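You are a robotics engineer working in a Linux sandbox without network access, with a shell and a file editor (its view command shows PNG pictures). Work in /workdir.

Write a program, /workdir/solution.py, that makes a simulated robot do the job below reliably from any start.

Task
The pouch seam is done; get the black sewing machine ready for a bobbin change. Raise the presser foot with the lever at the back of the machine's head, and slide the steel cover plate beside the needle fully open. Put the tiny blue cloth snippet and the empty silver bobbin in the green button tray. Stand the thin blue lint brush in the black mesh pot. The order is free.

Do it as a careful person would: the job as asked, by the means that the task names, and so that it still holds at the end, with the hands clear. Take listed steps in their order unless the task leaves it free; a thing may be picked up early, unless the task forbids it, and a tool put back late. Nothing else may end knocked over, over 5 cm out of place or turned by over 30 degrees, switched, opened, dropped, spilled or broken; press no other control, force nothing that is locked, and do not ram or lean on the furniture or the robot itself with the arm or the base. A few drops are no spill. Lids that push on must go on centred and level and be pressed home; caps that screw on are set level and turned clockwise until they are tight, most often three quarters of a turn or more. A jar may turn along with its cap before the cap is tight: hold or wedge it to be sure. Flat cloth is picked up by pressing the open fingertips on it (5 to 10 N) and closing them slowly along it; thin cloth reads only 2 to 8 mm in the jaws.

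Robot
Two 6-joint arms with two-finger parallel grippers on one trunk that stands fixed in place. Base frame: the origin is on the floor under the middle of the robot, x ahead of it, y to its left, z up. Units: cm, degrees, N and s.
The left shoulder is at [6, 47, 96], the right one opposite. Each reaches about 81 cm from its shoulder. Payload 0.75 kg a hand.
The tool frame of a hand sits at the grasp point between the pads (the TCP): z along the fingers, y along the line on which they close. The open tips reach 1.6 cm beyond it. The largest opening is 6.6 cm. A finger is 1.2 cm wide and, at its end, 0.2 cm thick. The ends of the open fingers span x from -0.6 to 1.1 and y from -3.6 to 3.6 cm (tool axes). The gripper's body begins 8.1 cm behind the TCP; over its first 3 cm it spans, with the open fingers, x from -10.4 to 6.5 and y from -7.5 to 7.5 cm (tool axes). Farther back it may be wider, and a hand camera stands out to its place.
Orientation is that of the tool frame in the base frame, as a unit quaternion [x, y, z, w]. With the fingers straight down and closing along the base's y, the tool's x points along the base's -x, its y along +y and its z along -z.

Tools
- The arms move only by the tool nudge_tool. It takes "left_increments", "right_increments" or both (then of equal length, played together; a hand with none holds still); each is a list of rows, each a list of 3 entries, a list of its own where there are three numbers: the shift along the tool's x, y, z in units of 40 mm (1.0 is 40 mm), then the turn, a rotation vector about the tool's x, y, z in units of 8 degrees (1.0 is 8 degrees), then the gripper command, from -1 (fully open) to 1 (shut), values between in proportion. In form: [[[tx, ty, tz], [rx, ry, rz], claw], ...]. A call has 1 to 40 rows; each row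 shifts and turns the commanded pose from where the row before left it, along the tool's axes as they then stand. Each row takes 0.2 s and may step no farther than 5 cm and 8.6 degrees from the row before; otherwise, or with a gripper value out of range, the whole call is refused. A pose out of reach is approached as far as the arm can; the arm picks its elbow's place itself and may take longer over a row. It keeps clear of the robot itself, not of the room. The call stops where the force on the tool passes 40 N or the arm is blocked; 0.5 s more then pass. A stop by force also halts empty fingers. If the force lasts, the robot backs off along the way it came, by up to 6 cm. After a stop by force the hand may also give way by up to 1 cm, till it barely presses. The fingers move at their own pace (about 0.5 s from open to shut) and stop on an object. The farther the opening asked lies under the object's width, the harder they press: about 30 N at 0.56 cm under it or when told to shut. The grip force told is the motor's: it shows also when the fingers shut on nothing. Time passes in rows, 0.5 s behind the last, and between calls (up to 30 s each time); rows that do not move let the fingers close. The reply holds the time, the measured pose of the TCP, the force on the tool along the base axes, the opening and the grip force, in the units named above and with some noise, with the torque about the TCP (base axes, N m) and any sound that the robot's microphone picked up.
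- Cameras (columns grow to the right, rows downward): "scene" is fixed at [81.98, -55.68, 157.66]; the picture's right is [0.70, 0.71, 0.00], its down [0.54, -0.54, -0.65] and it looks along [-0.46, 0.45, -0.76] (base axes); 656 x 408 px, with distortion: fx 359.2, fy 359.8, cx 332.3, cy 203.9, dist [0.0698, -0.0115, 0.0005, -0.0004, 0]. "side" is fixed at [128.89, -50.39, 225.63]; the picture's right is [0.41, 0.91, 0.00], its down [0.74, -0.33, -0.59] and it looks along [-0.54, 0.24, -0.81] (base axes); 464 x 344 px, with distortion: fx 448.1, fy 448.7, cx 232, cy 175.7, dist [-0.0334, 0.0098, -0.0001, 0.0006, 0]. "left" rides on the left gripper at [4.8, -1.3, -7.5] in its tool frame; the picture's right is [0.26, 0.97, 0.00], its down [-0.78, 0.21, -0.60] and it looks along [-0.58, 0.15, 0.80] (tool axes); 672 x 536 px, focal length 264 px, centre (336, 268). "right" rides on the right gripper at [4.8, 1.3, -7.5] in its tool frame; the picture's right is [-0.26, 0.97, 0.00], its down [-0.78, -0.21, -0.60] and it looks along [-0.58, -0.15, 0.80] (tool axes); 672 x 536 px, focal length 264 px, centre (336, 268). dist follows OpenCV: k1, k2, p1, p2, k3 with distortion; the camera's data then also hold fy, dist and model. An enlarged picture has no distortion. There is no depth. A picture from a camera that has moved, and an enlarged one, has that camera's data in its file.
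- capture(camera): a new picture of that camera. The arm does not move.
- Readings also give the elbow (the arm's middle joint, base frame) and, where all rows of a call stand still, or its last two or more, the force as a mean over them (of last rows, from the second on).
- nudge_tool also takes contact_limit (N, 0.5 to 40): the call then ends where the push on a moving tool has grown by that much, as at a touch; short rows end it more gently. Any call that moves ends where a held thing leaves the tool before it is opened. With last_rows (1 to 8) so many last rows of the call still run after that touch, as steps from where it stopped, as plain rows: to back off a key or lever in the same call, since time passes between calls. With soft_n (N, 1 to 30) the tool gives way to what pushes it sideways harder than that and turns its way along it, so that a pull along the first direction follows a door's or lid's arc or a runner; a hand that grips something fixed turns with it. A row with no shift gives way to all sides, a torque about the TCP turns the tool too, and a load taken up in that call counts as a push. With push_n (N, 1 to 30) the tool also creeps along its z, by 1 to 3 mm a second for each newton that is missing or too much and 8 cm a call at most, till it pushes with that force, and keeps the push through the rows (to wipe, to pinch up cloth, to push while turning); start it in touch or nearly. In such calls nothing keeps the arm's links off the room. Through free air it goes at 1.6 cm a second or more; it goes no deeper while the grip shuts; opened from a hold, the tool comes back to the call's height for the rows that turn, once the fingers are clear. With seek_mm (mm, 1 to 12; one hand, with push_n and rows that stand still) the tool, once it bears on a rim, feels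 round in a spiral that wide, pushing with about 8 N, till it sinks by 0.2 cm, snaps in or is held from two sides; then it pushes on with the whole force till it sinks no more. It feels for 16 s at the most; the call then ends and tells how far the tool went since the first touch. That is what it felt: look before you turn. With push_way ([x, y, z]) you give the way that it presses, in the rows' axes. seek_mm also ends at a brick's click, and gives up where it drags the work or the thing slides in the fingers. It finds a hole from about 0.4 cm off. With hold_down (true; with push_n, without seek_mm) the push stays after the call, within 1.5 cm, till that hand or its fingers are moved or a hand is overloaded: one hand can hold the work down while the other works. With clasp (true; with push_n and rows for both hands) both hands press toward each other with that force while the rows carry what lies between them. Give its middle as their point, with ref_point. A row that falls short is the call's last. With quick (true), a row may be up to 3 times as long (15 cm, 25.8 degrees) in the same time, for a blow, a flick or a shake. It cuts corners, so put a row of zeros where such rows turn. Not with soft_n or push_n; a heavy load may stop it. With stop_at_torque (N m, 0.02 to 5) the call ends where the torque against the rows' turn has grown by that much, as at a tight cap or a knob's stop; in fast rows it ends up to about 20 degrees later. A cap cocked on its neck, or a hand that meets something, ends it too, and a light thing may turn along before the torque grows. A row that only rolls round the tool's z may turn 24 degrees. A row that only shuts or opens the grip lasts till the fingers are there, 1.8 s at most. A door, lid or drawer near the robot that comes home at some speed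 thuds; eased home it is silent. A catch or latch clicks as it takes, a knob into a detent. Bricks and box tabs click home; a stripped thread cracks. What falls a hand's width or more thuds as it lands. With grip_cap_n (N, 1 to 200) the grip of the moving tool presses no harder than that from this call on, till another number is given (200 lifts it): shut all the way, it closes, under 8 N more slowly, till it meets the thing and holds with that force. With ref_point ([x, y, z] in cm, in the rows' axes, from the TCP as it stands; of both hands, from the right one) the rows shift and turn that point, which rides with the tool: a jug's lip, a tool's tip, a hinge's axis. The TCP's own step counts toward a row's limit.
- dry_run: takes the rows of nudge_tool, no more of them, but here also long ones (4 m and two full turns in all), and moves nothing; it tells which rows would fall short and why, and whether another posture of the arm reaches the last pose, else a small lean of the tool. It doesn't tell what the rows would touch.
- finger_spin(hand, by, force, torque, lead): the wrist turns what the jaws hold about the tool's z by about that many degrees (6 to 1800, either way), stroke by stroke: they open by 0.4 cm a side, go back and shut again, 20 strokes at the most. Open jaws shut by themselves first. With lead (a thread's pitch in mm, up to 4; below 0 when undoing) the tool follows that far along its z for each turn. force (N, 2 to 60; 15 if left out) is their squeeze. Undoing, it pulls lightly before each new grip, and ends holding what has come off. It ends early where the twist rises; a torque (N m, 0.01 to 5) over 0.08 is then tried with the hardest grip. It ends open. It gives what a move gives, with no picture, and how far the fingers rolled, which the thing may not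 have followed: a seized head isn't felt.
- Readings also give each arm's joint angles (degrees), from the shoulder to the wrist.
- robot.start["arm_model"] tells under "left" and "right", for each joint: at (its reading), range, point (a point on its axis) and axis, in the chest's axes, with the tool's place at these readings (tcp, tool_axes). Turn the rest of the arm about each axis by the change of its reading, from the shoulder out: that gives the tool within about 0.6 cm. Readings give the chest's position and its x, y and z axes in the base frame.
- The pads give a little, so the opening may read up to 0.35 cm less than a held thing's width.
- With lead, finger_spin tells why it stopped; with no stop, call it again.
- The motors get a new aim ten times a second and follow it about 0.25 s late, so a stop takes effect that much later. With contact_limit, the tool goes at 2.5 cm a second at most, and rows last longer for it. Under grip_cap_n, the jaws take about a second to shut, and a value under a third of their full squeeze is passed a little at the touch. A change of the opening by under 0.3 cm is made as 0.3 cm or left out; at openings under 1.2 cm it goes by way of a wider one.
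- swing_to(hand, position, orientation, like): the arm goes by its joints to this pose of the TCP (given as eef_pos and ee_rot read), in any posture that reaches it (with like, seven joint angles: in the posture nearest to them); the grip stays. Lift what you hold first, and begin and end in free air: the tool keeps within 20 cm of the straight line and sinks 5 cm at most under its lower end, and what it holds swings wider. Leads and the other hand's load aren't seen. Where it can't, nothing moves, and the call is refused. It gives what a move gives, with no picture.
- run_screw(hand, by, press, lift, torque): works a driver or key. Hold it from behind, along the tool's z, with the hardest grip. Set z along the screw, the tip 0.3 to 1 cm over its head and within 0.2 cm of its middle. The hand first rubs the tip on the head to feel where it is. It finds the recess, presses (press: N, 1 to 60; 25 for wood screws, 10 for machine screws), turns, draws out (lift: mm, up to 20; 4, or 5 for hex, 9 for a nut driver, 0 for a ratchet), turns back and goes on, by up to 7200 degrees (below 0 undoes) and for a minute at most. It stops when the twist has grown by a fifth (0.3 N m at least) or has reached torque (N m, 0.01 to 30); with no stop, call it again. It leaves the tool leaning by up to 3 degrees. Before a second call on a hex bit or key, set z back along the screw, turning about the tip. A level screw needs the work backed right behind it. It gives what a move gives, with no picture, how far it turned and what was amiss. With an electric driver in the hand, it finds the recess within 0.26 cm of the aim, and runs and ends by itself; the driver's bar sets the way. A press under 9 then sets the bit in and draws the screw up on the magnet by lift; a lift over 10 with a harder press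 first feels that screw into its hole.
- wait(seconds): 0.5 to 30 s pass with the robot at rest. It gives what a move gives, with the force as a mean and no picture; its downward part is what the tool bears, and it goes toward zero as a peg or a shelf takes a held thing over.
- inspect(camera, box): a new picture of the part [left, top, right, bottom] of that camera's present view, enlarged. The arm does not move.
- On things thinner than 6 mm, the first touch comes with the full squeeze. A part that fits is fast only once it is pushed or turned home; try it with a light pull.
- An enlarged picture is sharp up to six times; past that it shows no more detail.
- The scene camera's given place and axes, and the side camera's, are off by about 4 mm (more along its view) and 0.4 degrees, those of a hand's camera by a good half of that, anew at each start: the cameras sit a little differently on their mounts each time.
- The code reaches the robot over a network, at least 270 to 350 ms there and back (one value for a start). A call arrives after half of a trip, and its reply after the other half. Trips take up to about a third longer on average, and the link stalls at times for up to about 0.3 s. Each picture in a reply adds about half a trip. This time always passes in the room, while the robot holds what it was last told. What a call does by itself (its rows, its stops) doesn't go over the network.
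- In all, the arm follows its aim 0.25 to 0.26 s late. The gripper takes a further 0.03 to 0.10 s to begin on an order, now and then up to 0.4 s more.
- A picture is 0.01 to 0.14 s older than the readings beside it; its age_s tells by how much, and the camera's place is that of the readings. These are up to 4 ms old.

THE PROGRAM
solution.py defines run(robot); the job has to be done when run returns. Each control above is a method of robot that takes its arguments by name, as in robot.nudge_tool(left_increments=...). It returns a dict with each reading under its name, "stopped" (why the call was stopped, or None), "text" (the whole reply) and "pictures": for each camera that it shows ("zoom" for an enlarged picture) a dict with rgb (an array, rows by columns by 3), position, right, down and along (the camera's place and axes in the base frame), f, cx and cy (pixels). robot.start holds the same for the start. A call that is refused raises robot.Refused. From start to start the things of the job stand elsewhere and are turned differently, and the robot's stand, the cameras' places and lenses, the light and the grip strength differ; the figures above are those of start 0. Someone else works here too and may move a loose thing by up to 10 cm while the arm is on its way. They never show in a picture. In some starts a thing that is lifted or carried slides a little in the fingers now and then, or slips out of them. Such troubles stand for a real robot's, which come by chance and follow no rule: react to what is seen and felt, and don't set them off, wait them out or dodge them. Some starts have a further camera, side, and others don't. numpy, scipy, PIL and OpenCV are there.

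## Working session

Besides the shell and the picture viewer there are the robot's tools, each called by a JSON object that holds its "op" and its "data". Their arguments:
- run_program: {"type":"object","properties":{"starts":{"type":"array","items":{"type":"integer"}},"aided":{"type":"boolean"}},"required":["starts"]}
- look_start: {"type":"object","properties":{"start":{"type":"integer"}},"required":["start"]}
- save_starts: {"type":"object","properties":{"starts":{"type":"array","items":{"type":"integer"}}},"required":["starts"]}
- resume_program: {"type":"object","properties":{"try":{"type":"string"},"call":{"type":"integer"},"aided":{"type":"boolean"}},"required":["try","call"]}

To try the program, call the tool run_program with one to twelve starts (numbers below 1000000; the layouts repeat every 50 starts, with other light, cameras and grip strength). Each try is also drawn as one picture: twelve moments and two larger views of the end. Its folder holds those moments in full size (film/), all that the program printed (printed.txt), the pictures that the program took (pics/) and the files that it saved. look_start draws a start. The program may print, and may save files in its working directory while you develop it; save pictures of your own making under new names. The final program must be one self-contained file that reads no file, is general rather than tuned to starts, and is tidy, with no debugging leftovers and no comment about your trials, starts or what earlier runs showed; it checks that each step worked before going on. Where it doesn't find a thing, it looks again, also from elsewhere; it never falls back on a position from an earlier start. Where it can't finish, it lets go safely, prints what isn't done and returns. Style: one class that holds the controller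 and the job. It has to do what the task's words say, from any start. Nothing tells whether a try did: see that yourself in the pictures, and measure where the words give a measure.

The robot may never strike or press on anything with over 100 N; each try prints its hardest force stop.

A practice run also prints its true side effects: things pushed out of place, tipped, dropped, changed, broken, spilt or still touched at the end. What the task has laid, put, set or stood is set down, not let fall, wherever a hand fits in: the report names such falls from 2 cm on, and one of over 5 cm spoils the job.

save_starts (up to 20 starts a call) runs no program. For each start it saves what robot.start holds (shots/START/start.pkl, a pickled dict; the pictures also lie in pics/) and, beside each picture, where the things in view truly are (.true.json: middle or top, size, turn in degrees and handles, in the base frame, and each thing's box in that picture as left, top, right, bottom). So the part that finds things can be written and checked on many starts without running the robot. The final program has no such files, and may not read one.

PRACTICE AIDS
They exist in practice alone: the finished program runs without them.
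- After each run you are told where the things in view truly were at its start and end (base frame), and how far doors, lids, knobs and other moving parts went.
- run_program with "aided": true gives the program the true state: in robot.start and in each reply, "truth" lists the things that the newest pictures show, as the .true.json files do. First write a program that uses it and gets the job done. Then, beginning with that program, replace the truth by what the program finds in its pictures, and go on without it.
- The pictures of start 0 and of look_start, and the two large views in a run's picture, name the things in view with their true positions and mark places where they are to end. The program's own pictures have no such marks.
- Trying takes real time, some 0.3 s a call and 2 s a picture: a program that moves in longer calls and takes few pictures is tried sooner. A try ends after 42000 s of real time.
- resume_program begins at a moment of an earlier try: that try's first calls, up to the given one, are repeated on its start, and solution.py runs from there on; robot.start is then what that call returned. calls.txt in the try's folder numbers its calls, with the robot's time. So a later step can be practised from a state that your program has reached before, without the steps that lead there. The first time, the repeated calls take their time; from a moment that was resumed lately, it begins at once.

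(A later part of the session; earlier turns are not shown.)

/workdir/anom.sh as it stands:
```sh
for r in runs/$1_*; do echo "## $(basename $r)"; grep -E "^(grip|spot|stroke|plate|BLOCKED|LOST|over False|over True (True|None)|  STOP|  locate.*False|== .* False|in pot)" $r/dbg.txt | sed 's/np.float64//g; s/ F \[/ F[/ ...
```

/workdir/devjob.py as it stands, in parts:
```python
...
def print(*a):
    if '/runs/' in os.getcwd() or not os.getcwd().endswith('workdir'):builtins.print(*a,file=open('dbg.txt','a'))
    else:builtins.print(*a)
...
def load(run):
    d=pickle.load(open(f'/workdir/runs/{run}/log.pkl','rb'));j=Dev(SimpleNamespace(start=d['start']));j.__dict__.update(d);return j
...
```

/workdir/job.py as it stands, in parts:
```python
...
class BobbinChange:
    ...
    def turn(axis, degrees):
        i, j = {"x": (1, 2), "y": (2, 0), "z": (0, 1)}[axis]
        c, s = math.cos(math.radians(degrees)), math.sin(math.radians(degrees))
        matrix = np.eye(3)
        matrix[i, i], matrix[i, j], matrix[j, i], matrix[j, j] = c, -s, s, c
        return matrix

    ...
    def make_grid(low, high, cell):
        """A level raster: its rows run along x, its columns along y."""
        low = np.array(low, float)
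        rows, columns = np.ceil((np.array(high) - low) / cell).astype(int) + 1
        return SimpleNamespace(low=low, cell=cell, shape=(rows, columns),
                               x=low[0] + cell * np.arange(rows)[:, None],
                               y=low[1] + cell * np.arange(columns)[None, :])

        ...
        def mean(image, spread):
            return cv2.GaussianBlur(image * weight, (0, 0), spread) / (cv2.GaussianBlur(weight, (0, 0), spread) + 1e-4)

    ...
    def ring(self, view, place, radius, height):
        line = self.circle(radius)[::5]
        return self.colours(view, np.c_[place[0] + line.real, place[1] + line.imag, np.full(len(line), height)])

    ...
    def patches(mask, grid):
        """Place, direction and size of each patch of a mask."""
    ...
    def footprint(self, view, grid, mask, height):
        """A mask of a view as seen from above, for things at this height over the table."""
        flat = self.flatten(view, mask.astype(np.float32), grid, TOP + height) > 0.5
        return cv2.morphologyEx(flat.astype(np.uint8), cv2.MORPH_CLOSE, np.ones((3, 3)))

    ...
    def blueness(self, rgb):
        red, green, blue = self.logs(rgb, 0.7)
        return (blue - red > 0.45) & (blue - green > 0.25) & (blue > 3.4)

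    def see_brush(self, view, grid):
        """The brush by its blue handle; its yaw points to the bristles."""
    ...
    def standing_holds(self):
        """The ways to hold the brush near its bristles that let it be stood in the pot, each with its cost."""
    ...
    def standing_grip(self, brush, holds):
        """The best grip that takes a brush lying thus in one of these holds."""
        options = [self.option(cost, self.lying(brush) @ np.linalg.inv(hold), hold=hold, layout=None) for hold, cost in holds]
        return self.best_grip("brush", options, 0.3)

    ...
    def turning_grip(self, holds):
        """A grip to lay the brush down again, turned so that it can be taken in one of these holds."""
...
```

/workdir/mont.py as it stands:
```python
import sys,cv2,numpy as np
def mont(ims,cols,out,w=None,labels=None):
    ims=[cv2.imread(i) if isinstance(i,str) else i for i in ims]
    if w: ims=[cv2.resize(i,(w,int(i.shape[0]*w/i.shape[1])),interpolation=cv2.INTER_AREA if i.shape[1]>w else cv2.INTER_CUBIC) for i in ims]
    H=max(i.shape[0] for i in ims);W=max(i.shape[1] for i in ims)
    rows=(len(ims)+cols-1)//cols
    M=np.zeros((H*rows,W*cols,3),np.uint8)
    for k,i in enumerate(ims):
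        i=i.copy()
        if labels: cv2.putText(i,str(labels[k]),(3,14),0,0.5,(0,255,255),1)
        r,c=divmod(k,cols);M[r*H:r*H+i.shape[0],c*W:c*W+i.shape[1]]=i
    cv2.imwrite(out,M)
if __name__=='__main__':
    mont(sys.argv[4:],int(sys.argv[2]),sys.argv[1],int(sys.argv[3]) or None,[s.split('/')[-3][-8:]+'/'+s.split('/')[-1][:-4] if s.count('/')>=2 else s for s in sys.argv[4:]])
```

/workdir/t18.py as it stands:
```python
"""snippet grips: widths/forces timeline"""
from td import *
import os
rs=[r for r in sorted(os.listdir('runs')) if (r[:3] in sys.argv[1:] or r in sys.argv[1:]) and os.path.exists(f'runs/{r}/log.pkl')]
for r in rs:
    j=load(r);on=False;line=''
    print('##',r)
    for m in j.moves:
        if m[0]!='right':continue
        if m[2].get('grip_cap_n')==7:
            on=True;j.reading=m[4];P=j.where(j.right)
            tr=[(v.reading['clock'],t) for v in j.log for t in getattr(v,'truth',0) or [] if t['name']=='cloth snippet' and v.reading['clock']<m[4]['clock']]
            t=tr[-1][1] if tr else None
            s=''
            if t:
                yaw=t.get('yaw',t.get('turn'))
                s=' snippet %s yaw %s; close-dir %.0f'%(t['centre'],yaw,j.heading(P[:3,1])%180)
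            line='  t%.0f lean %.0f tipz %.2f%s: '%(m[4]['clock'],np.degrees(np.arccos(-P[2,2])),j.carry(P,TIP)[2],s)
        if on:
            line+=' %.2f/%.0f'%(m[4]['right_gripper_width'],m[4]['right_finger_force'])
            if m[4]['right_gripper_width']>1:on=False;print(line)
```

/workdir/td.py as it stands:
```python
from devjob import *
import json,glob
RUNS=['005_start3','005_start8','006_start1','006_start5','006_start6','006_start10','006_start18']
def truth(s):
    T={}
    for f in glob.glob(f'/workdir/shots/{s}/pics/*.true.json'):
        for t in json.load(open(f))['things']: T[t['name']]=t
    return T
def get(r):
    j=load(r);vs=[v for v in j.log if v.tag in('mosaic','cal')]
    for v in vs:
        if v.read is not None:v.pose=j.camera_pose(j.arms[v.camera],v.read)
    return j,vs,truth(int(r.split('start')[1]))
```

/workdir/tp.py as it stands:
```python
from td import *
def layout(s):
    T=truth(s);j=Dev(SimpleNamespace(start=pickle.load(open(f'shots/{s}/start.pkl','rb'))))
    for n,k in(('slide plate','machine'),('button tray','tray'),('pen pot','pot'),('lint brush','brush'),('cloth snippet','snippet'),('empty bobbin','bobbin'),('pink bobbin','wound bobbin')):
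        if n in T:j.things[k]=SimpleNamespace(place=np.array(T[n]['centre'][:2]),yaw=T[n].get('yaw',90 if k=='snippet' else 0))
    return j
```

```bash
cd /workdir
sh anom.sh 026 | cut -c1-1500; python t18.py 026 | cut -c1-150; grep -h "press miss" runs/026_*/dbg.txt | cut -c1-40 | tr '\n' ' '
```

```text
## 026_start110
stroke left 1.32 6.2 12|plate 2.45 5.25|grip snippet [-0.42  0.   -0.91] 0.76 3.06 [36.92  2.71]|spot tray 3.64 1.11 [49.06  7.34]|grip bobbin [-0.77  0.   -0.64] 0.87 1.66 [50.9 -3.6]|spot tray 5.66 0.89 [49.02  7.35]|grip brush [-0.17 -0.   -0.98] 0.9 3.06 [ 35.96 -15.81]|spot pot 0.66 1.91 [ 48.5 -27.6]|in pot [(1.0), (1.0)] 1.0|
## 026_start118
stroke left 2.97 6.2 12|plate 2.35 5.1|grip snippet [-0.26  0.   -0.97] 0.48 2.2 [41.43 -2.49]|spot tray 3.47 1.23 [60.63 -7.6 ]|grip bobbin [-0.41  0.21 -0.89] 4.93 0.69 [ 58.5 -16.5]|spot tray 6.27 0.83 [60.8  -7.79]|grip brush [ 0.17  0.   -0.98] 1.58 3.79 [ 36.48 -11.29]|spot pot 0.79 1.97 [ 56.2 -25.4]|in pot [(1.0), (1.0)] 1.0|
## 026_start50
stroke right 2.54 6.2 12|plate 2.46 5.25|grip snippet [-0.  0. -1.] 0.04 4.05 [41.73 -7.64]|spot tray 1.76 1.52 [ 60.49 -13.41]|grip bobbin [-0.64  0.   -0.77] 0.61 2.33 [ 52. -23.]|spot tray 3.25 1.15 [ 60.56 -13.37]|grip brush [-0.17  0.   -0.98] 0.97 3.81 [ 40.75 -23.47]|spot pot 0.71 1.91 [ 61.  -36.6]|in pot [(1.0), (1.0)] 1.0|
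## 026_start51
stroke left 1.75 6.2 12|plate 2.43 5.0|grip snippet [-0.09  0.   -1.  ] 0.16 3.4 [37.64 -2.89]|spot tray 2.19 1.65 [54.06 -1.75]|grip bobbin [-0.64  0.   -0.77] 0.61 2.33 [40.5 -9.1]|grip bobbin [-0.64  0.   -0.77] 0.61 2.33 [40.5 -9.1]|grip bobbin [-0.64  0.   -0.77] 0.61 1.49 [40.5 -9.1]|spot tray 3.55 1.39 [53.9  -1.81]|grip brush [-0.34  0.   -0.94] 0.7 3.38 [ 40.19 -15.75]|spot pot 0.11 1.98 [ 37.6 -31.4]|in pot [(1.0), (1.0)] 1.0|
## 026_start53
stroke left 1.29 6.2 12|plate 2.49 5.1|grip snippet [ 0.42  0.   -0.91] 1.08 1.2 [37.24  2.46]|grip snippet [-0.82  0.   -0.57] 3.3 0.82 [37.52  2.73]|grip snippet [ 0.5   0.   -0.87] 4.49 0.71 [37.45  2.41]|spot tray 1.58 1.42 [44.31  1.17]|grip bobbin [-0.5   0.   -0.87] 0.35 2.06 [ 58.2 -16.6]|spot tray 2.72 1.26 [44.24  1.07]|grip brush [-0.34 -0.   -0.94] 0.67 3.38 [ 39.79 -11.9 ]|spot pot 0.13 1.98 [ 42.9 -22.9]|spot pot 0.13 1.98 [ 42.9 -22.9]|in pot [(1.0), (1.0)] 1.0|
## 026_start56
stroke left 2.08 6.2 12|plate 2.35 5.0|grip snippet [-0.09  0.   -1.  ] 0.14 3.91 [37.89 -3.84]|spot tray 2.4 1.47 [54.32 -1.52]|grip bobbin [-0.64  0.   -0.77] 0.62 2.33 [ 53.9 -21. ]|spot tray 3.56 1.31 [54.43 -1.66]|== brush False 395.8|== brush False 477.2|== brush False 559.0|
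## 026_start58
stroke right 2.55 6.2 12|plate 2.42 5.3|grip snippet [-0.  0. -1.] 0.08 4.05 [41.83 -7.24]|spot tray 2.83 1.17 [59.29 -8.21]|grip bobbin [-0.5   0.   -0.87] 0.41 1.45 [ 55.7 -18.6]|spot tray 4.54 1.0 [59.33 -8.25]|grip brush [ 0.33  0.26 -0.91] 4.92 1.81 [ 58.61 -23.69]|grip brush [-0.17  0.   -0.98] 0.94 3.81 [ 42.   -18.95]|spot pot 0.65 1.91 [ 55.1 -33.8]|in pot [(1.0), (1.0)] 1.0|
## 026_start62
stroke left 2.65 6.2 12|plate 2.4 5.15|grip snippet [-0.26  0.   -0.97] 0.48 3.54 [42.87 -3.04]|spot tray 5.07 1.26 [58.4   1.14]|grip bobbin [-0.64  0.   -0.77] 0.58 2.33 [54.4 -9.3]|spot tray 6.53 0.97 [58.5   1.11]|grip brush [ 0.34  0.   -0.94] 0.84 3.35 [ 40.15 -20.96]|spot pot 0.26 2.04 [ 61.9 -29.2]|in pot [(1.0), (1.0)] 1.0|
## 026_start64
stroke left 3.78 3.4 12|plate 2.1 3.35|stroke left 1.68 2.85 12|plate 2.49 5.1|grip snippet [ 0.5   0.   -0.87] 2.55 0.66 [37.74 -2.64]|grip snippet [ 0.34  0.   -0.94] 5.41 0.64 [37.96 -2.75]|spot tray 1.5 1.75 [45.36  1.04]|grip bobbin [-0.17  0.   -0.98] 4.08 0.78 [ 58.9 -19.6]|spot tray 3.32 1.06 [45.43  1.03]|grip brush [-0.  0. -1.] 1.21 2.57 [ 45.07 -16.27]|  locate right 26 False 0.34 moved [0. 0. 0.] 0.0|grip brush [-0.17  0.   -0.98] 0.9 2.97 [ 43.64 -14.75]|spot pot 0.67 1.91 [ 51.4 -27.5]|in pot [(1.0), (1.0)] 1.0|
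## 026_start66
stroke left 1.25 6.2 12|plate 2.57 5.1|grip snippet [-0.42  0.   -0.91] 0.78 3.06 [36.77  2.35]|spot tray 4.71 0.99 [49.42  7.36]|grip bobbin [-0.71  0.   -0.71] 1.28 1.93 [ 55.6 -18.5]|grip bobbin [-0.77  0.   -0.64] 1.0 1.48 [58.  -9.6]|spot tray 6.89 1.15 [49.63  7.36]|grip brush [-0.34  0.   -0.94] 0.88 1.19 [48.24 -9.42]|spot pot 0.12 1.98 [ 42.6 -26.9]|in pot [(1.0), (1.0)] 1.0|
## 026_start110
  t256 lean 25 tipz 76.44 snippet [37.3, 2.2, 75.9] yaw None; close-dir 94:  0.21/9 0.21/8 0.21/9 0.20/8 0.20/8 0.20/9 0.20/8 0.22/3 1.33/0
## 026_start118
  t244 lean 15 tipz 76.33 snippet [42.5, -2.4, 75.9] yaw None; close-dir 93:  0.21/8 0.21/8 0.21/8 0.21/8 0.21/8 0.21/8 0.21/8 0.21/8 0.23/3 1.26/0
## 026_start50
  t280 lean 0 tipz 76.04 snippet [41.7, -8.4, 75.9] yaw None; close-dir 92:  0.21/6 0.21/5 0.21/5 0.21/5 0.21/5 0.21/5 0.21/5 0.21/5 0.21/6 1.26/0
## 026_start51
  t256 lean 5 tipz 75.73 snippet [37.3, -2.8, 75.9] yaw None; close-dir 93:  0.22/9 0.22/9 0.22/8 0.22/9 0.22/8 0.22/9 0.22/9 0.22/4 1.30/0
## 026_start53
  t252 lean 26 tipz 76.18 snippet [37.4, 2.5, 75.9] yaw None; close-dir 93:  0.00/18 0.00/18 0.00/17 1.25/0
  t310 lean 56 tipz 76.42 snippet [37.5, 2.5, 76.0] yaw None; close-dir 82:  0.00/22 0.00/22 0.00/22 1.22/0
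  t351 lean 31 tipz 76.15 snippet [37.7, 2.3, 76.0] yaw None; close-dir 75:  0.17/8 0.17/8 0.17/8 0.17/8 0.17/8 0.17/8 0.17/8 0.17/8 0.17/4 1.29/0
## 026_start56
  t256 lean 6 tipz 75.80 snippet [37.1, -2.8, 75.9] yaw None; close-dir 94:  0.20/9 0.20/9 0.20/10 0.20/9 0.20/9 0.20/9 0.20/8 0.20/9 0.23/4 1.27/0
## 026_start58
  t289 lean 0 tipz 76.22 snippet [42.1, -7.7, 75.9] yaw None; close-dir 93:  0.21/9 0.21/9 0.21/9 0.21/9 0.21/9 0.21/8 0.21/8 0.23/4 1.33/0
## 026_start62
  t247 lean 16 tipz 76.20 snippet [42.4, -2.8, 75.9] yaw None; close-dir 95:  0.21/9 0.21/9 0.21/9 0.21/8 0.19/9 0.19/8 0.19/9 0.19/8 0.19/8 0.22/4 1.
## 026_start64
  t310 lean 31 tipz 76.25 snippet [37.4, -2.2, 75.9] yaw None; close-dir 93:  0.00/23 0.00/24 0.00/26 1.32/0
  t381 lean 22 tipz 76.11 snippet [37.3, -2.6, 76.1] yaw None; close-dir 102:  0.18/8 0.18/8 0.18/7 0.18/7 0.15/7 0.15/7 0.15/8 0.18/3 1.30/0
## 026_start66
  t254 lean 26 tipz 76.09 snippet [37.3, 2.0, 75.9] yaw None; close-dir 93:  0.19/8 0.19/9 0.19/9 0.19/9 0.19/8 0.19/8 0.19/8 0.19/9 0.22/4 1.28/0
press miss [-0.18 -0.01  0.  ] t 247.6 p press miss [ 0.04  0.   -0.  ] t 240.0 p press miss [-0.38 -0.02  0.  ] t 263.3 p press miss [-0.19 -0.01  0.  ] t 274.8 p press miss [-0.03 -0.    0.  ] t 251.2 p press miss [-0.01 -0.    0.  ] t 241.6 p press miss [-0.43  0.06 -0.  ] t 293.2 p press miss [ 0.15 -0.02  0.  ] t 306.0 p press miss [ 0.15 -0.04 -0.  ] t 346.7 p press miss [-0.19 -0.01  0.  ] t 252.1 p press miss [-0.16 -0.01  0.  ] t 285.2 p press miss [-0.02 -0.    0.  ] t 242.7 p press miss [-0.11 -0.01  0.  ] t 305.2 p press miss [-0.25 -0.05  0.  ] t 354.4 p press miss [-0.29 -0.06  0.  ] t 369.4 p press miss [-0.15 -0.03  0.  ] t 376.4 p press miss [-0.01 -0.    0.  ] t 244.6 p 
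```

```bash
cd /workdir; grep -A60 "== bobbin" runs/026_start56/dbg.txt | cut -c1-160; cat t8.py | head -40
```

```text
== bobbin True 329.4
== brush False 395.8
== brush False 477.2
== brush False 559.0
from tp import *
from mont import mont
ims=[]
def draw(j,label):
    im=np.full((420,420,3),255,np.uint8);m=j.things['machine']
    P=lambda p:(int((p[1]+52)*5),int((p[0]-5)*5))
    F=j.frame(m)
    def poly(F,h,c):cv2.polylines(im,[np.array([P(j.carry(F,[a*h[0],b*h[1],0])) for a,b in((1,1),(1,-1),(-1,-1),(-1,1))])],True,c,1)
    poly(F@j.pose([*LEAF_MIDDLE,0]),LEAF_HALF,(0,120,200));poly(F@j.pose([0,0,0]),(3,3),(0,0,0));poly(F@j.pose([0,6,0]),(3.5,3.8),(0,0,0))
    T=j.things
    poly(j.frame(T['tray']),(5,5),(0,160,0));cv2.circle(im,P(T['pot'].place),20,(0,0,0),2)
    poly(j.frame(T['brush']),(7.5,.6),(255,0,0));cv2.circle(im,P(j.carry(j.frame(T['brush']),[7,0,0])),4,(0,0,0),-1)
    for n,c in(('bobbin',(128,128,128)),('wound bobbin',(255,0,255)),('snippet',(255,0,0))):
        if n in T:cv2.circle(im,P(T[n].place),5,c,-1)
    cv2.circle(im,P([6,-47]),8,(0,0,255),-1);cv2.line(im,P([20,-62]),P([20,62]),(0,0,0),1)
    cv2.putText(im,str(label),(380,20),0,.7,(0,0,0),2)
    return im
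if __name__=='__main__':
    mont([draw(layout(s),s) for s in (3,5,6,8,14,18)],3,'v/a.png')
```

```bash
cd /workdir; cat > t24.py <<'EOF'
from td import *
j=load('026_start56')
g=j.make_grid(WORK_AREA[0],[WORK_AREA[1,0],j.things['machine'].place[1]+9],0.1)
j.pot_filled=False
for i,v in enumerate(j.log):
    if v.reading['clock']<320 and i>0:continue
    b=j.see_brush(v,g)
    print(i,v.camera,v.tag,v.reading['clock'],b and (b.place,round(b.yaw),round(float(b.score),2)))
print({k:(t.place,round(t.yaw)) for k,t in j.things.items()})
for sp in (58,59.5):
    j.longest_span=sp
    t=time.time();h=j.standing_holds();print(len(h),j.standing_grip(j.things['brush'],h),time.time()-t)
    g=j.turning_grip(h);print(g and (g.cost,g.room,g.layout),time.time()-t)
EOF
python t24.py
```

```text
0 scene mosaic 11.6 (array([ 55.7 , -10.66]), 1, 0.88)
34 right  329.4 None
35 right  335.4 None
36 right  341.9 None
37 scene mosaic 351.6 (array([ 55.7 , -10.66]), 1, 0.88)
38 right  366.3 None
39 right  373.2 None
40 scene mosaic 382.4 (array([ 55.7 , -10.66]), 1, 0.88)
41 right  395.8 None
42 scene mosaic 404.8 (array([ 55.7 , -10.67]), 2, 0.88)
43 right  418.0 (array([ 55.55, -10.76]), 1, 0.49)
44 right  423.4 None
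45 scene mosaic 432.4 (array([ 55.7 , -10.67]), 1, 0.88)
46 right  446.7 None
47 right  454.0 None
48 scene mosaic 462.8 (array([ 55.7 , -10.67]), 2, 0.88)
49 right  477.2 None
50 scene mosaic 487.2 (array([ 55.7 , -10.66]), 1, 0.88)
51 right  498.1 (array([ 55.85, -10.68]), 2, 0.47)
52 right  503.7 None
53 scene mosaic 512.6 (array([ 55.7 , -10.66]), 1, 0.88)
54 right  528.3 None
55 right  535.5 None
56 scene mosaic 544.9 (array([ 55.7 , -10.67]), 1, 0.87)
57 right  559.0 None
58 scene mosaic 569.1 (array([ 55.7 , -10.66]), 1, 0.88)
{'machine': (array([40.5, 14.5]), 0), 'tray': (array([54.48, -1.56]), 33), 'pot': (array([ 56. , -32.3]), 0), 'brush': (array([ 55.85, -10.68]), 2), 'wound bobbin': (array([ 34.6, -29.1]), 0)}
12 None 2.6383049488067627
(np.float64(5.2657054096305895), np.float64(1.5040259491527195), namespace(place=array([ 43.5, -13.5]), yaw=251.76879556429478, cost=np.float64(1.3888315421197137))) 5.054170370101929
12 None 2.7536675930023193
(np.float64(5.290903877303264), np.float64(1.5040259491527195), namespace(place=array([ 46.5, -22.5]), yaw=211.1691763657703, cost=np.float64(1.2556354154559022))) 5.139947175979614
```

```bash
cd /workdir; cat > t24.py <<'EOF'
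from td import *
from mont import mont
j=load('026_start56')
g=j.make_grid(WORK_AREA[0],[WORK_AREA[1,0],j.things['machine'].place[1]+9],0.1)
j.pot_filled=False;ims=[]
for i in (36,38,39,41,43,44):
    v=j.log[i]
    blue = j.footprint(v, g, j.blueness(v.rgb), BRUSH_HEIGHT / 2)
    thick = cv2.morphologyEx(blue, cv2.MORPH_OPEN, cv2.getStructuringElement(cv2.MORPH_ELLIPSE, (9, 9)))
    for h in j.patches(thick,g)[:1]:
        out=[]
        for yaw in (h.yaw,h.yaw+180):
            way=j.turn('z',yaw)[:2,0]
            f,b=(j.ring(v,h.place+(HANDLE_LENGTH/2+x)*way,0.3,TOP+0.7).mean(axis=0) for x in (0.8,2.6))
            out.append((f,b,round(float(min(f.mean()-b.mean(),1)-np.ptp(f)-np.ptp(b)),2)))
        print(i,h.place,round(h.length,2),round(h.breadth,2),out)
    ims.append(np.ascontiguousarray(v.rgb[...,::-1]))
mont(ims,3,'v/a.png',500)
EOF
python t24.py
```

```text
36 [ 51.2  -10.75] 5.5 1.2 [(array([1.39, 1.39, 1.39]), array([1.39, 1.39, 1.39]), 0.0), (array([4.95, 5.24, 5.54]), array([5.27, 5.4 , 5.53]), -1.01)]
38 [ 52.95 -10.75] 8.81 1.31 [(array([5.23, 5.38, 5.53]), array([5.17, 5.16, 5.1 ]), -0.13), (array([5.55, 5.39, 5.  ]), array([5.55, 5.4 , 5.  ]), -1.11)]
39 [55.3  2.6] 2.3 2.3 [(array([5.29, 5.29, 5.08]), array([5.48, 5.07, 4.62]), -0.91), (array([5.13, 4.77, 4.73]), array([4.71, 5.06, 5.  ]), -0.81)]
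41 [ 51.6  -10.79] 6.31 1.21 [(array([4.74, 5.1 , 5.53]), array([5.54, 5.55, 5.5 ]), -1.24), (array([1.39, 1.39, 1.39]), array([1.39, 1.39, 1.39]), 0.0)]
43 [ 53.7 -10.8] 10.51 1.43 [(array([5.55, 5.55, 5.55]), array([4.99, 4.96, 4.88]), 0.49), (array([1.39, 1.39, 1.39]), array([1.39, 1.39, 1.39]), 0.0)]
44 [ 51.5  -10.75] 6.1 1.2 [(array([1.39, 1.39, 1.39]), array([1.39, 1.39, 1.39]), 0.0), (array([4.93, 5.22, 5.54]), array([5.45, 5.49, 5.51]), -0.91)]
```

View /workdir/v/a.png

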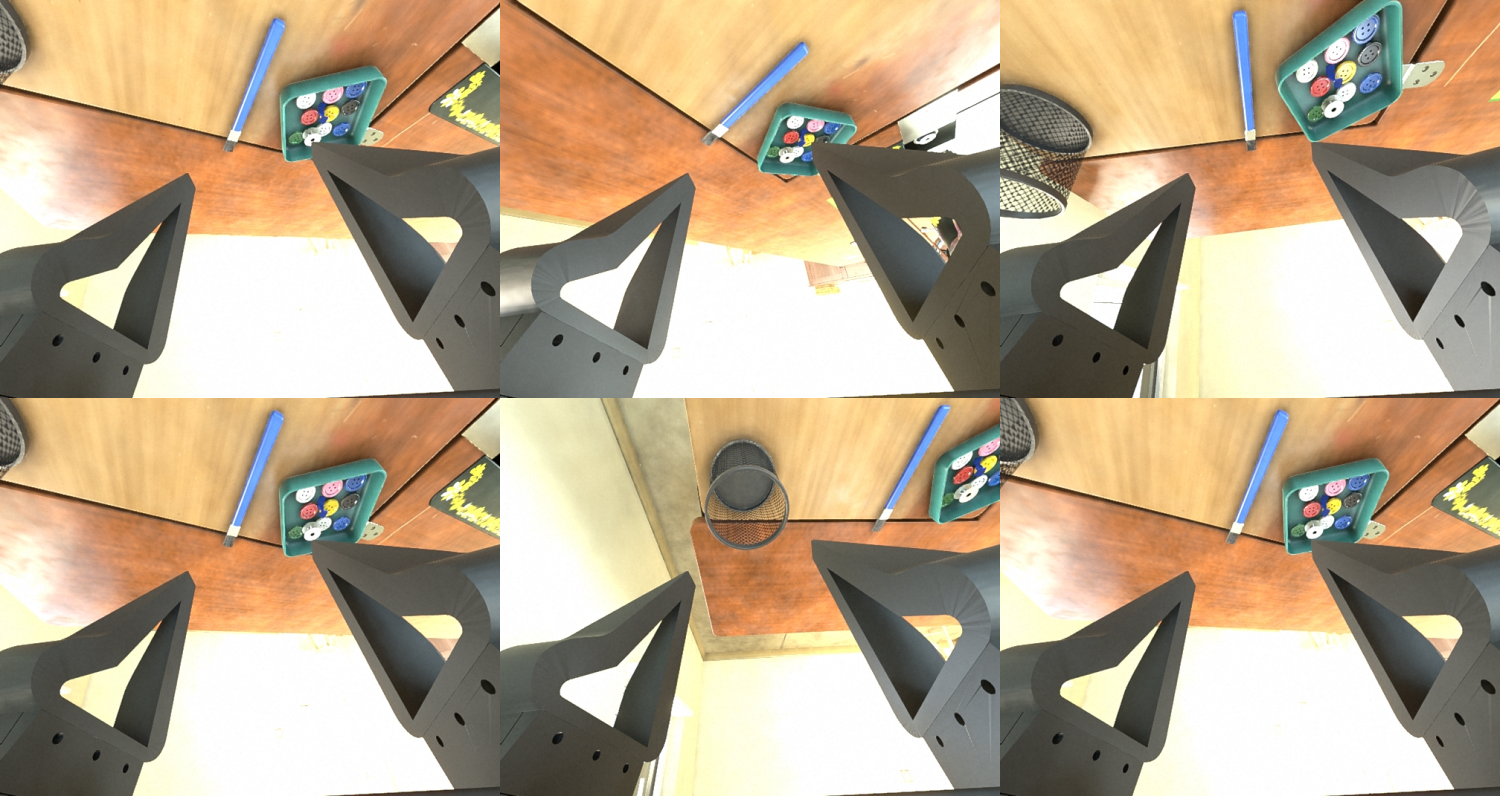

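{"op": "save_starts", "data": {"starts": [100,101,102,103,104,105,106,107,108,109,111,112,113,114,115,116,117,119,56,150]}}

```text
shots/100: start.pkl, pics/000_scene.true.json, pics/000_right.true.json, pics/000_left.true.json, pics/000_side.true.json
shots/101: start.pkl, pics/000_scene.true.json, pics/000_right.true.json, pics/000_left.true.json, pics/000_side.true.json
shots/102: start.pkl, pics/000_scene.true.json, pics/000_right.true.json, pics/000_left.true.json, pics/000_side.true.json
shots/103: start.pkl, pics/000_scene.true.json, pics/000_right.true.json, pics/000_left.true.json, pics/000_side.true.json
shots/104: start.pkl, pics/000_scene.true.json, pics/000_right.true.json, pics/000_left.true.json, pics/000_side.true.json
shots/105: start.pkl, pics/000_scene.true.json, pics/000_right.true.json, pics/000_left.true.json, pics/000_side.true.json
shots/106: start.pkl, pics/000_scene.true.json, pics/000_right.true.json, pics/000_left.true.json, pics/000_side.true.json
shots/107: start.pkl, pics/000_scene.true.json, pics/000_right.true.json, pics/000_left.true.json, pics/000_side.true.json
shots/108: start.pkl, pics/000_scene.true.json, pics/000_right.true.json, pics/000_left.true.json, pics/000_side.true.json
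shots/109: start.pkl, pics/000_scene.true.json, pics/000_right.true.json, pics/000_left.true.json, pics/000_side.true.json
shots/111: start.pkl, pics/000_scene.true.json, pics/000_right.true.json, pics/000_left.true.json, pics/000_side.true.json
shots/112: start.pkl, pics/000_scene.true.json, pics/000_right.true.json, pics/000_left.true.json, pics/000_side.true.json
shots/113: start.pkl, pics/000_scene.true.json, pics/000_right.true.json, pics/000_left.true.json, pics/000_side.true.json
shots/114: start.pkl, pics/000_scene.true.json, pics/000_right.true.json, pics/000_left.true.json, pics/000_side.true.json
shots/115: start.pkl, pics/000_scene.true.json, pics/000_right.true.json, pics/000_left.true.json, pics/000_side.true.json
shots/116: start.pkl, pics/000_scene.true.json, pics/000_right.true.json, pics/000_left.true.json, pics/000_side.true.json
shots/117: start.pkl, pics/000_scene.true.json, pics/000_right.true.json, pics/000_left.true.json, pics/000_side.true.json
shots/119: start.pkl, pics/000_scene.true.json, pics/000_right.true.json, pics/000_left.true.json, pics/000_side.true.json
shots/56: start.pkl, pics/000_scene.true.json, pics/000_right.true.json, pics/000_left.true.json, pics/000_side.true.json
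shots/150: start.pkl, pics/000_scene.true.json, pics/000_right.true.json, pics/000_left.true.json, pics/000_side.true.json
```

{"op": "save_starts", "data": {"starts": [151,152,153,154,155,156,157,158,159,160,161,162,163,164,165,166,167,168,169,200]}}

```text
shots/151: start.pkl, pics/000_scene.true.json, pics/000_right.true.json, pics/000_left.true.json, pics/000_side.true.json
shots/152: start.pkl, pics/000_scene.true.json, pics/000_right.true.json, pics/000_left.true.json, pics/000_side.true.json
shots/153: start.pkl, pics/000_scene.true.json, pics/000_right.true.json, pics/000_left.true.json, pics/000_side.true.json
shots/154: start.pkl, pics/000_scene.true.json, pics/000_right.true.json, pics/000_left.true.json, pics/000_side.true.json
shots/155: start.pkl, pics/000_scene.true.json, pics/000_right.true.json, pics/000_left.true.json, pics/000_side.true.json
shots/156: start.pkl, pics/000_scene.true.json, pics/000_right.true.json, pics/000_left.true.json, pics/000_side.true.json
shots/157: start.pkl, pics/000_scene.true.json, pics/000_right.true.json, pics/000_left.true.json, pics/000_side.true.json
shots/158: start.pkl, pics/000_scene.true.json, pics/000_right.true.json, pics/000_left.true.json, pics/000_side.true.json
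shots/159: start.pkl, pics/000_scene.true.json, pics/000_right.true.json, pics/000_left.true.json, pics/000_side.true.json
shots/160: start.pkl, pics/000_scene.true.json, pics/000_right.true.json, pics/000_left.true.json, pics/000_side.true.json
shots/161: start.pkl, pics/000_scene.true.json, pics/000_right.true.json, pics/000_left.true.json, pics/000_side.true.json
shots/162: start.pkl, pics/000_scene.true.json, pics/000_right.true.json, pics/000_left.true.json, pics/000_side.true.json
shots/163: start.pkl, pics/000_scene.true.json, pics/000_right.true.json, pics/000_left.true.json, pics/000_side.true.json
shots/164: start.pkl, pics/000_scene.true.json, pics/000_right.true.json, pics/000_left.true.json, pics/000_side.true.json
shots/165: start.pkl, pics/000_scene.true.json, pics/000_right.true.json, pics/000_left.true.json, pics/000_side.true.json
shots/166: start.pkl, pics/000_scene.true.json, pics/000_right.true.json, pics/000_left.true.json, pics/000_side.true.json
shots/167: start.pkl, pics/000_scene.true.json, pics/000_right.true.json, pics/000_left.true.json, pics/000_side.true.json
shots/168: start.pkl, pics/000_scene.true.json, pics/000_right.true.json, pics/000_left.true.json, pics/000_side.true.json
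shots/169: start.pkl, pics/000_scene.true.json, pics/000_right.true.json, pics/000_left.true.json, pics/000_side.true.json
shots/200: start.pkl, pics/000_scene.true.json, pics/000_right.true.json, pics/000_left.true.json, pics/000_side.true.json
```

{"op": "save_starts", "data": {"starts": [201,202,203,204,205,206,207,208,209,210,211,212,213,214,215,216,217,218,219,250]}}

```text
shots/201: start.pkl, pics/000_scene.true.json, pics/000_right.true.json, pics/000_left.true.json, pics/000_side.true.json
shots/202: start.pkl, pics/000_scene.true.json, pics/000_right.true.json, pics/000_left.true.json, pics/000_side.true.json
shots/203: start.pkl, pics/000_scene.true.json, pics/000_right.true.json, pics/000_left.true.json, pics/000_side.true.json
shots/204: start.pkl, pics/000_scene.true.json, pics/000_right.true.json, pics/000_left.true.json, pics/000_side.true.json
shots/205: start.pkl, pics/000_scene.true.json, pics/000_right.true.json, pics/000_left.true.json, pics/000_side.true.json
shots/206: start.pkl, pics/000_scene.true.json, pics/000_right.true.json, pics/000_left.true.json, pics/000_side.true.json
shots/207: start.pkl, pics/000_scene.true.json, pics/000_right.true.json, pics/000_left.true.json, pics/000_side.true.json
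shots/208: start.pkl, pics/000_scene.true.json, pics/000_right.true.json, pics/000_left.true.json, pics/000_side.true.json
shots/209: start.pkl, pics/000_scene.true.json, pics/000_right.true.json, pics/000_left.true.json, pics/000_side.true.json
shots/210: start.pkl, pics/000_scene.true.json, pics/000_right.true.json, pics/000_left.true.json, pics/000_side.true.json
shots/211: start.pkl, pics/000_scene.true.json, pics/000_right.true.json, pics/000_left.true.json, pics/000_side.true.json
shots/212: start.pkl, pics/000_scene.true.json, pics/000_right.true.json, pics/000_left.true.json, pics/000_side.true.json
shots/213: start.pkl, pics/000_scene.true.json, pics/000_right.true.json, pics/000_left.true.json, pics/000_side.true.json
shots/214: start.pkl, pics/000_scene.true.json, pics/000_right.true.json, pics/000_left.true.json, pics/000_side.true.json
shots/215: start.pkl, pics/000_scene.true.json, pics/000_right.true.json, pics/000_left.true.json, pics/000_side.true.json
shots/216: start.pkl, pics/000_scene.true.json, pics/000_right.true.json, pics/000_left.true.json, pics/000_side.true.json
shots/217: start.pkl, pics/000_scene.true.json, pics/000_right.true.json, pics/000_left.true.json, pics/000_side.true.json
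shots/218: start.pkl, pics/000_scene.true.json, pics/000_right.true.json, pics/000_left.true.json, pics/000_side.true.json
shots/219: start.pkl, pics/000_scene.true.json, pics/000_right.true.json, pics/000_left.true.json, pics/000_side.true.json
shots/250: start.pkl, pics/000_scene.true.json, pics/000_right.true.json, pics/000_left.true.json, pics/000_side.true.json
```

{"op": "save_starts", "data": {"starts": [251,252,253,254,255,256,257,258,259,260,261,262,263,264,265,266,267,268,269,300]}}

```text
shots/251: start.pkl, pics/000_scene.true.json, pics/000_right.true.json, pics/000_left.true.json, pics/000_side.true.json
shots/252: start.pkl, pics/000_scene.true.json, pics/000_right.true.json, pics/000_left.true.json, pics/000_side.true.json
shots/253: start.pkl, pics/000_scene.true.json, pics/000_right.true.json, pics/000_left.true.json, pics/000_side.true.json
shots/254: start.pkl, pics/000_scene.true.json, pics/000_right.true.json, pics/000_left.true.json, pics/000_side.true.json
shots/255: start.pkl, pics/000_scene.true.json, pics/000_right.true.json, pics/000_left.true.json, pics/000_side.true.json
shots/256: start.pkl, pics/000_scene.true.json, pics/000_right.true.json, pics/000_left.true.json, pics/000_side.true.json
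shots/257: start.pkl, pics/000_scene.true.json, pics/000_right.true.json, pics/000_left.true.json, pics/000_side.true.json
shots/258: start.pkl, pics/000_scene.true.json, pics/000_right.true.json, pics/000_left.true.json, pics/000_side.true.json
shots/259: start.pkl, pics/000_scene.true.json, pics/000_right.true.json, pics/000_left.true.json, pics/000_side.true.json
shots/260: start.pkl, pics/000_scene.true.json, pics/000_right.true.json, pics/000_left.true.json, pics/000_side.true.json
shots/261: start.pkl, pics/000_scene.true.json, pics/000_right.true.json, pics/000_left.true.json, pics/000_side.true.json
shots/262: start.pkl, pics/000_scene.true.json, pics/000_right.true.json, pics/000_left.true.json, pics/000_side.true.json
shots/263: start.pkl, pics/000_scene.true.json, pics/000_right.true.json, pics/000_left.true.json, pics/000_side.true.json
shots/264: start.pkl, pics/000_scene.true.json, pics/000_right.true.json, pics/000_left.true.json, pics/000_side.true.json
shots/265: start.pkl, pics/000_scene.true.json, pics/000_right.true.json, pics/000_left.true.json, pics/000_side.true.json
shots/266: start.pkl, pics/000_scene.true.json, pics/000_right.true.json, pics/000_left.true.json, pics/000_side.true.json
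shots/267: start.pkl, pics/000_scene.true.json, pics/000_right.true.json, pics/000_left.true.json, pics/000_side.true.json
shots/268: start.pkl, pics/000_scene.true.json, pics/000_right.true.json, pics/000_left.true.json, pics/000_side.true.json
shots/269: start.pkl, pics/000_scene.true.json, pics/000_right.true.json, pics/000_left.true.json, pics/000_side.true.json
shots/300: start.pkl, pics/000_scene.true.json, pics/000_right.true.json, pics/000_left.true.json, pics/000_side.true.json
```

```bash
cd /workdir; cat > t25.py <<'EOF'
from td import *
import os
from mont import mont
R={}
for s in sorted(map(int,os.listdir('shots'))):
    st=pickle.load(open(f'shots/{s}/start.pkl','rb'))
    R[s]={}
    for c in('scene','right','left'):
        im=st['pictures'][c]['rgb'].astype(float)
        box=im[130:300,200:420] if c=='scene' else im[40:230,150:520]
        m=np.median(box.reshape(-1,3),axis=0)
        sharp=cv2.Laplacian(im.mean(2),-1).std()/im.std()
        R[s][c]=(m,np.mean(im.max(2)>250),sharp,im)
for c in('scene','right','left'):
    for key,f in(('bright',lambda r:r[0].mean()),('r/b',lambda r:np.log(r[0][0]/r[0][2])),('g/b',lambda r:np.log(r[0][1]/r[0][2])),('sat',lambda r:r[1]),('sharp',lambda r:r[2])):
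        o=sorted(R,key=lambda s:f(R[s][c]))
        print(c,key,' '.join('%d:%.2f'%(s,f(R[s][c])) for s in o[:4]),'| med %.2f |'%f(R[o[len(o)//2]][c]),' '.join('%d:%.2f'%(s,f(R[s][c])) for s in o[-5:]),'| 56: %.2f'%f(R[56][c]))
pickle.dump({s:{c:R[s][c][:3] for c in R[s]} for s in R},open('v/expo.pkl','wb'))
EOF
python t25.py
```

```text
scene bright 266:59.00 8:63.67 103:64.67 106:64.67 | med 88.67 | 3:125.67 12:127.33 102:128.00 162:135.00 261:160.67 | 56: 93.67
scene r/b 1:-0.03 203:0.05 218:0.05 151:0.06 | med 0.45 | 150:0.63 160:0.64 112:0.65 219:0.67 7:0.69 | 56: 0.48
scene g/b 218:-0.01 1:0.04 151:0.05 203:0.07 | med 0.24 | 12:0.36 211:0.36 160:0.37 112:0.38 7:0.39 | 56: 0.26
scene sat 113:0.00 159:0.00 215:0.00 256:0.00 | med 0.05 | 263:0.09 163:0.09 259:0.09 210:0.10 156:0.13 | 56: 0.06
scene sharp 208:0.21 264:0.23 56:0.23 153:0.23 | med 0.35 | 165:0.50 203:0.52 215:0.52 201:0.52 105:0.58 | 56: 0.23
right bright 11:77.00 219:86.00 211:87.00 216:87.00 | med 106.00 | 203:134.33 168:139.00 101:149.00 12:161.67 56:177.33 | 56: 177.33
right r/b 12:0.35 268:0.41 253:0.45 0:0.47 | med 0.65 | 113:0.76 207:0.77 213:0.78 263:0.79 163:0.81 | 56: 0.61
right g/b 268:0.26 12:0.27 253:0.29 162:0.30 | med 0.40 | 111:0.46 213:0.46 163:0.46 169:0.46 263:0.46 | 56: 0.39
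right sat 10:0.00 17:0.00 151:0.00 157:0.00 | med 0.03 | 265:0.11 211:0.12 12:0.12 101:0.13 56:0.29 | 56: 0.29
right sharp 115:0.11 108:0.12 252:0.12 269:0.13 | med 0.27 | 160:0.59 256:0.60 101:0.61 213:0.64 206:0.65 | 56: 0.31
left bright 116:40.67 216:51.67 11:63.67 106:64.33 | med 91.33 | 12:127.33 168:128.67 215:130.33 255:132.00 102:141.00 | 56: 121.33
left r/b 167:0.36 209:0.41 168:0.46 109:0.46 | med 0.75 | 16:0.94 4:0.94 107:0.96 169:0.96 207:0.98 | 56: 0.65
left g/b 165:0.17 101:0.19 167:0.20 115:0.22 | med 0.37 | 107:0.50 163:0.50 169:0.51 265:0.51 207:0.52 | 56: 0.31
left sat 7:0.00 115:0.00 164:0.00 166:0.00 | med 0.04 | 105:0.13 211:0.13 160:0.14 254:0.15 215:0.15 | 56: 0.07
left sharp 212:0.14 150:0.15 169:0.16 211:0.16 | med 0.34 | 165:0.72 158:0.74 116:0.74 112:0.75 105:0.77 | 56: 0.40
```

```bash
cd /workdir; python - <<'EOF'
from mont import mont
L=[(261,'scene'),(266,'scene'),(218,'scene'),(219,'scene'),(203,'scene'),(208,'scene'),(101,'right'),(115,'right'),(206,'right'),(116,'left'),(216,'left'),(268,'right')]
mont([f'shots/{s}/pics/000_{c}.png' for s,c in L],3,'v/a.png',480,[f'{s} {c}' for s,c in L])
EOF
```

```text
(no output)
```

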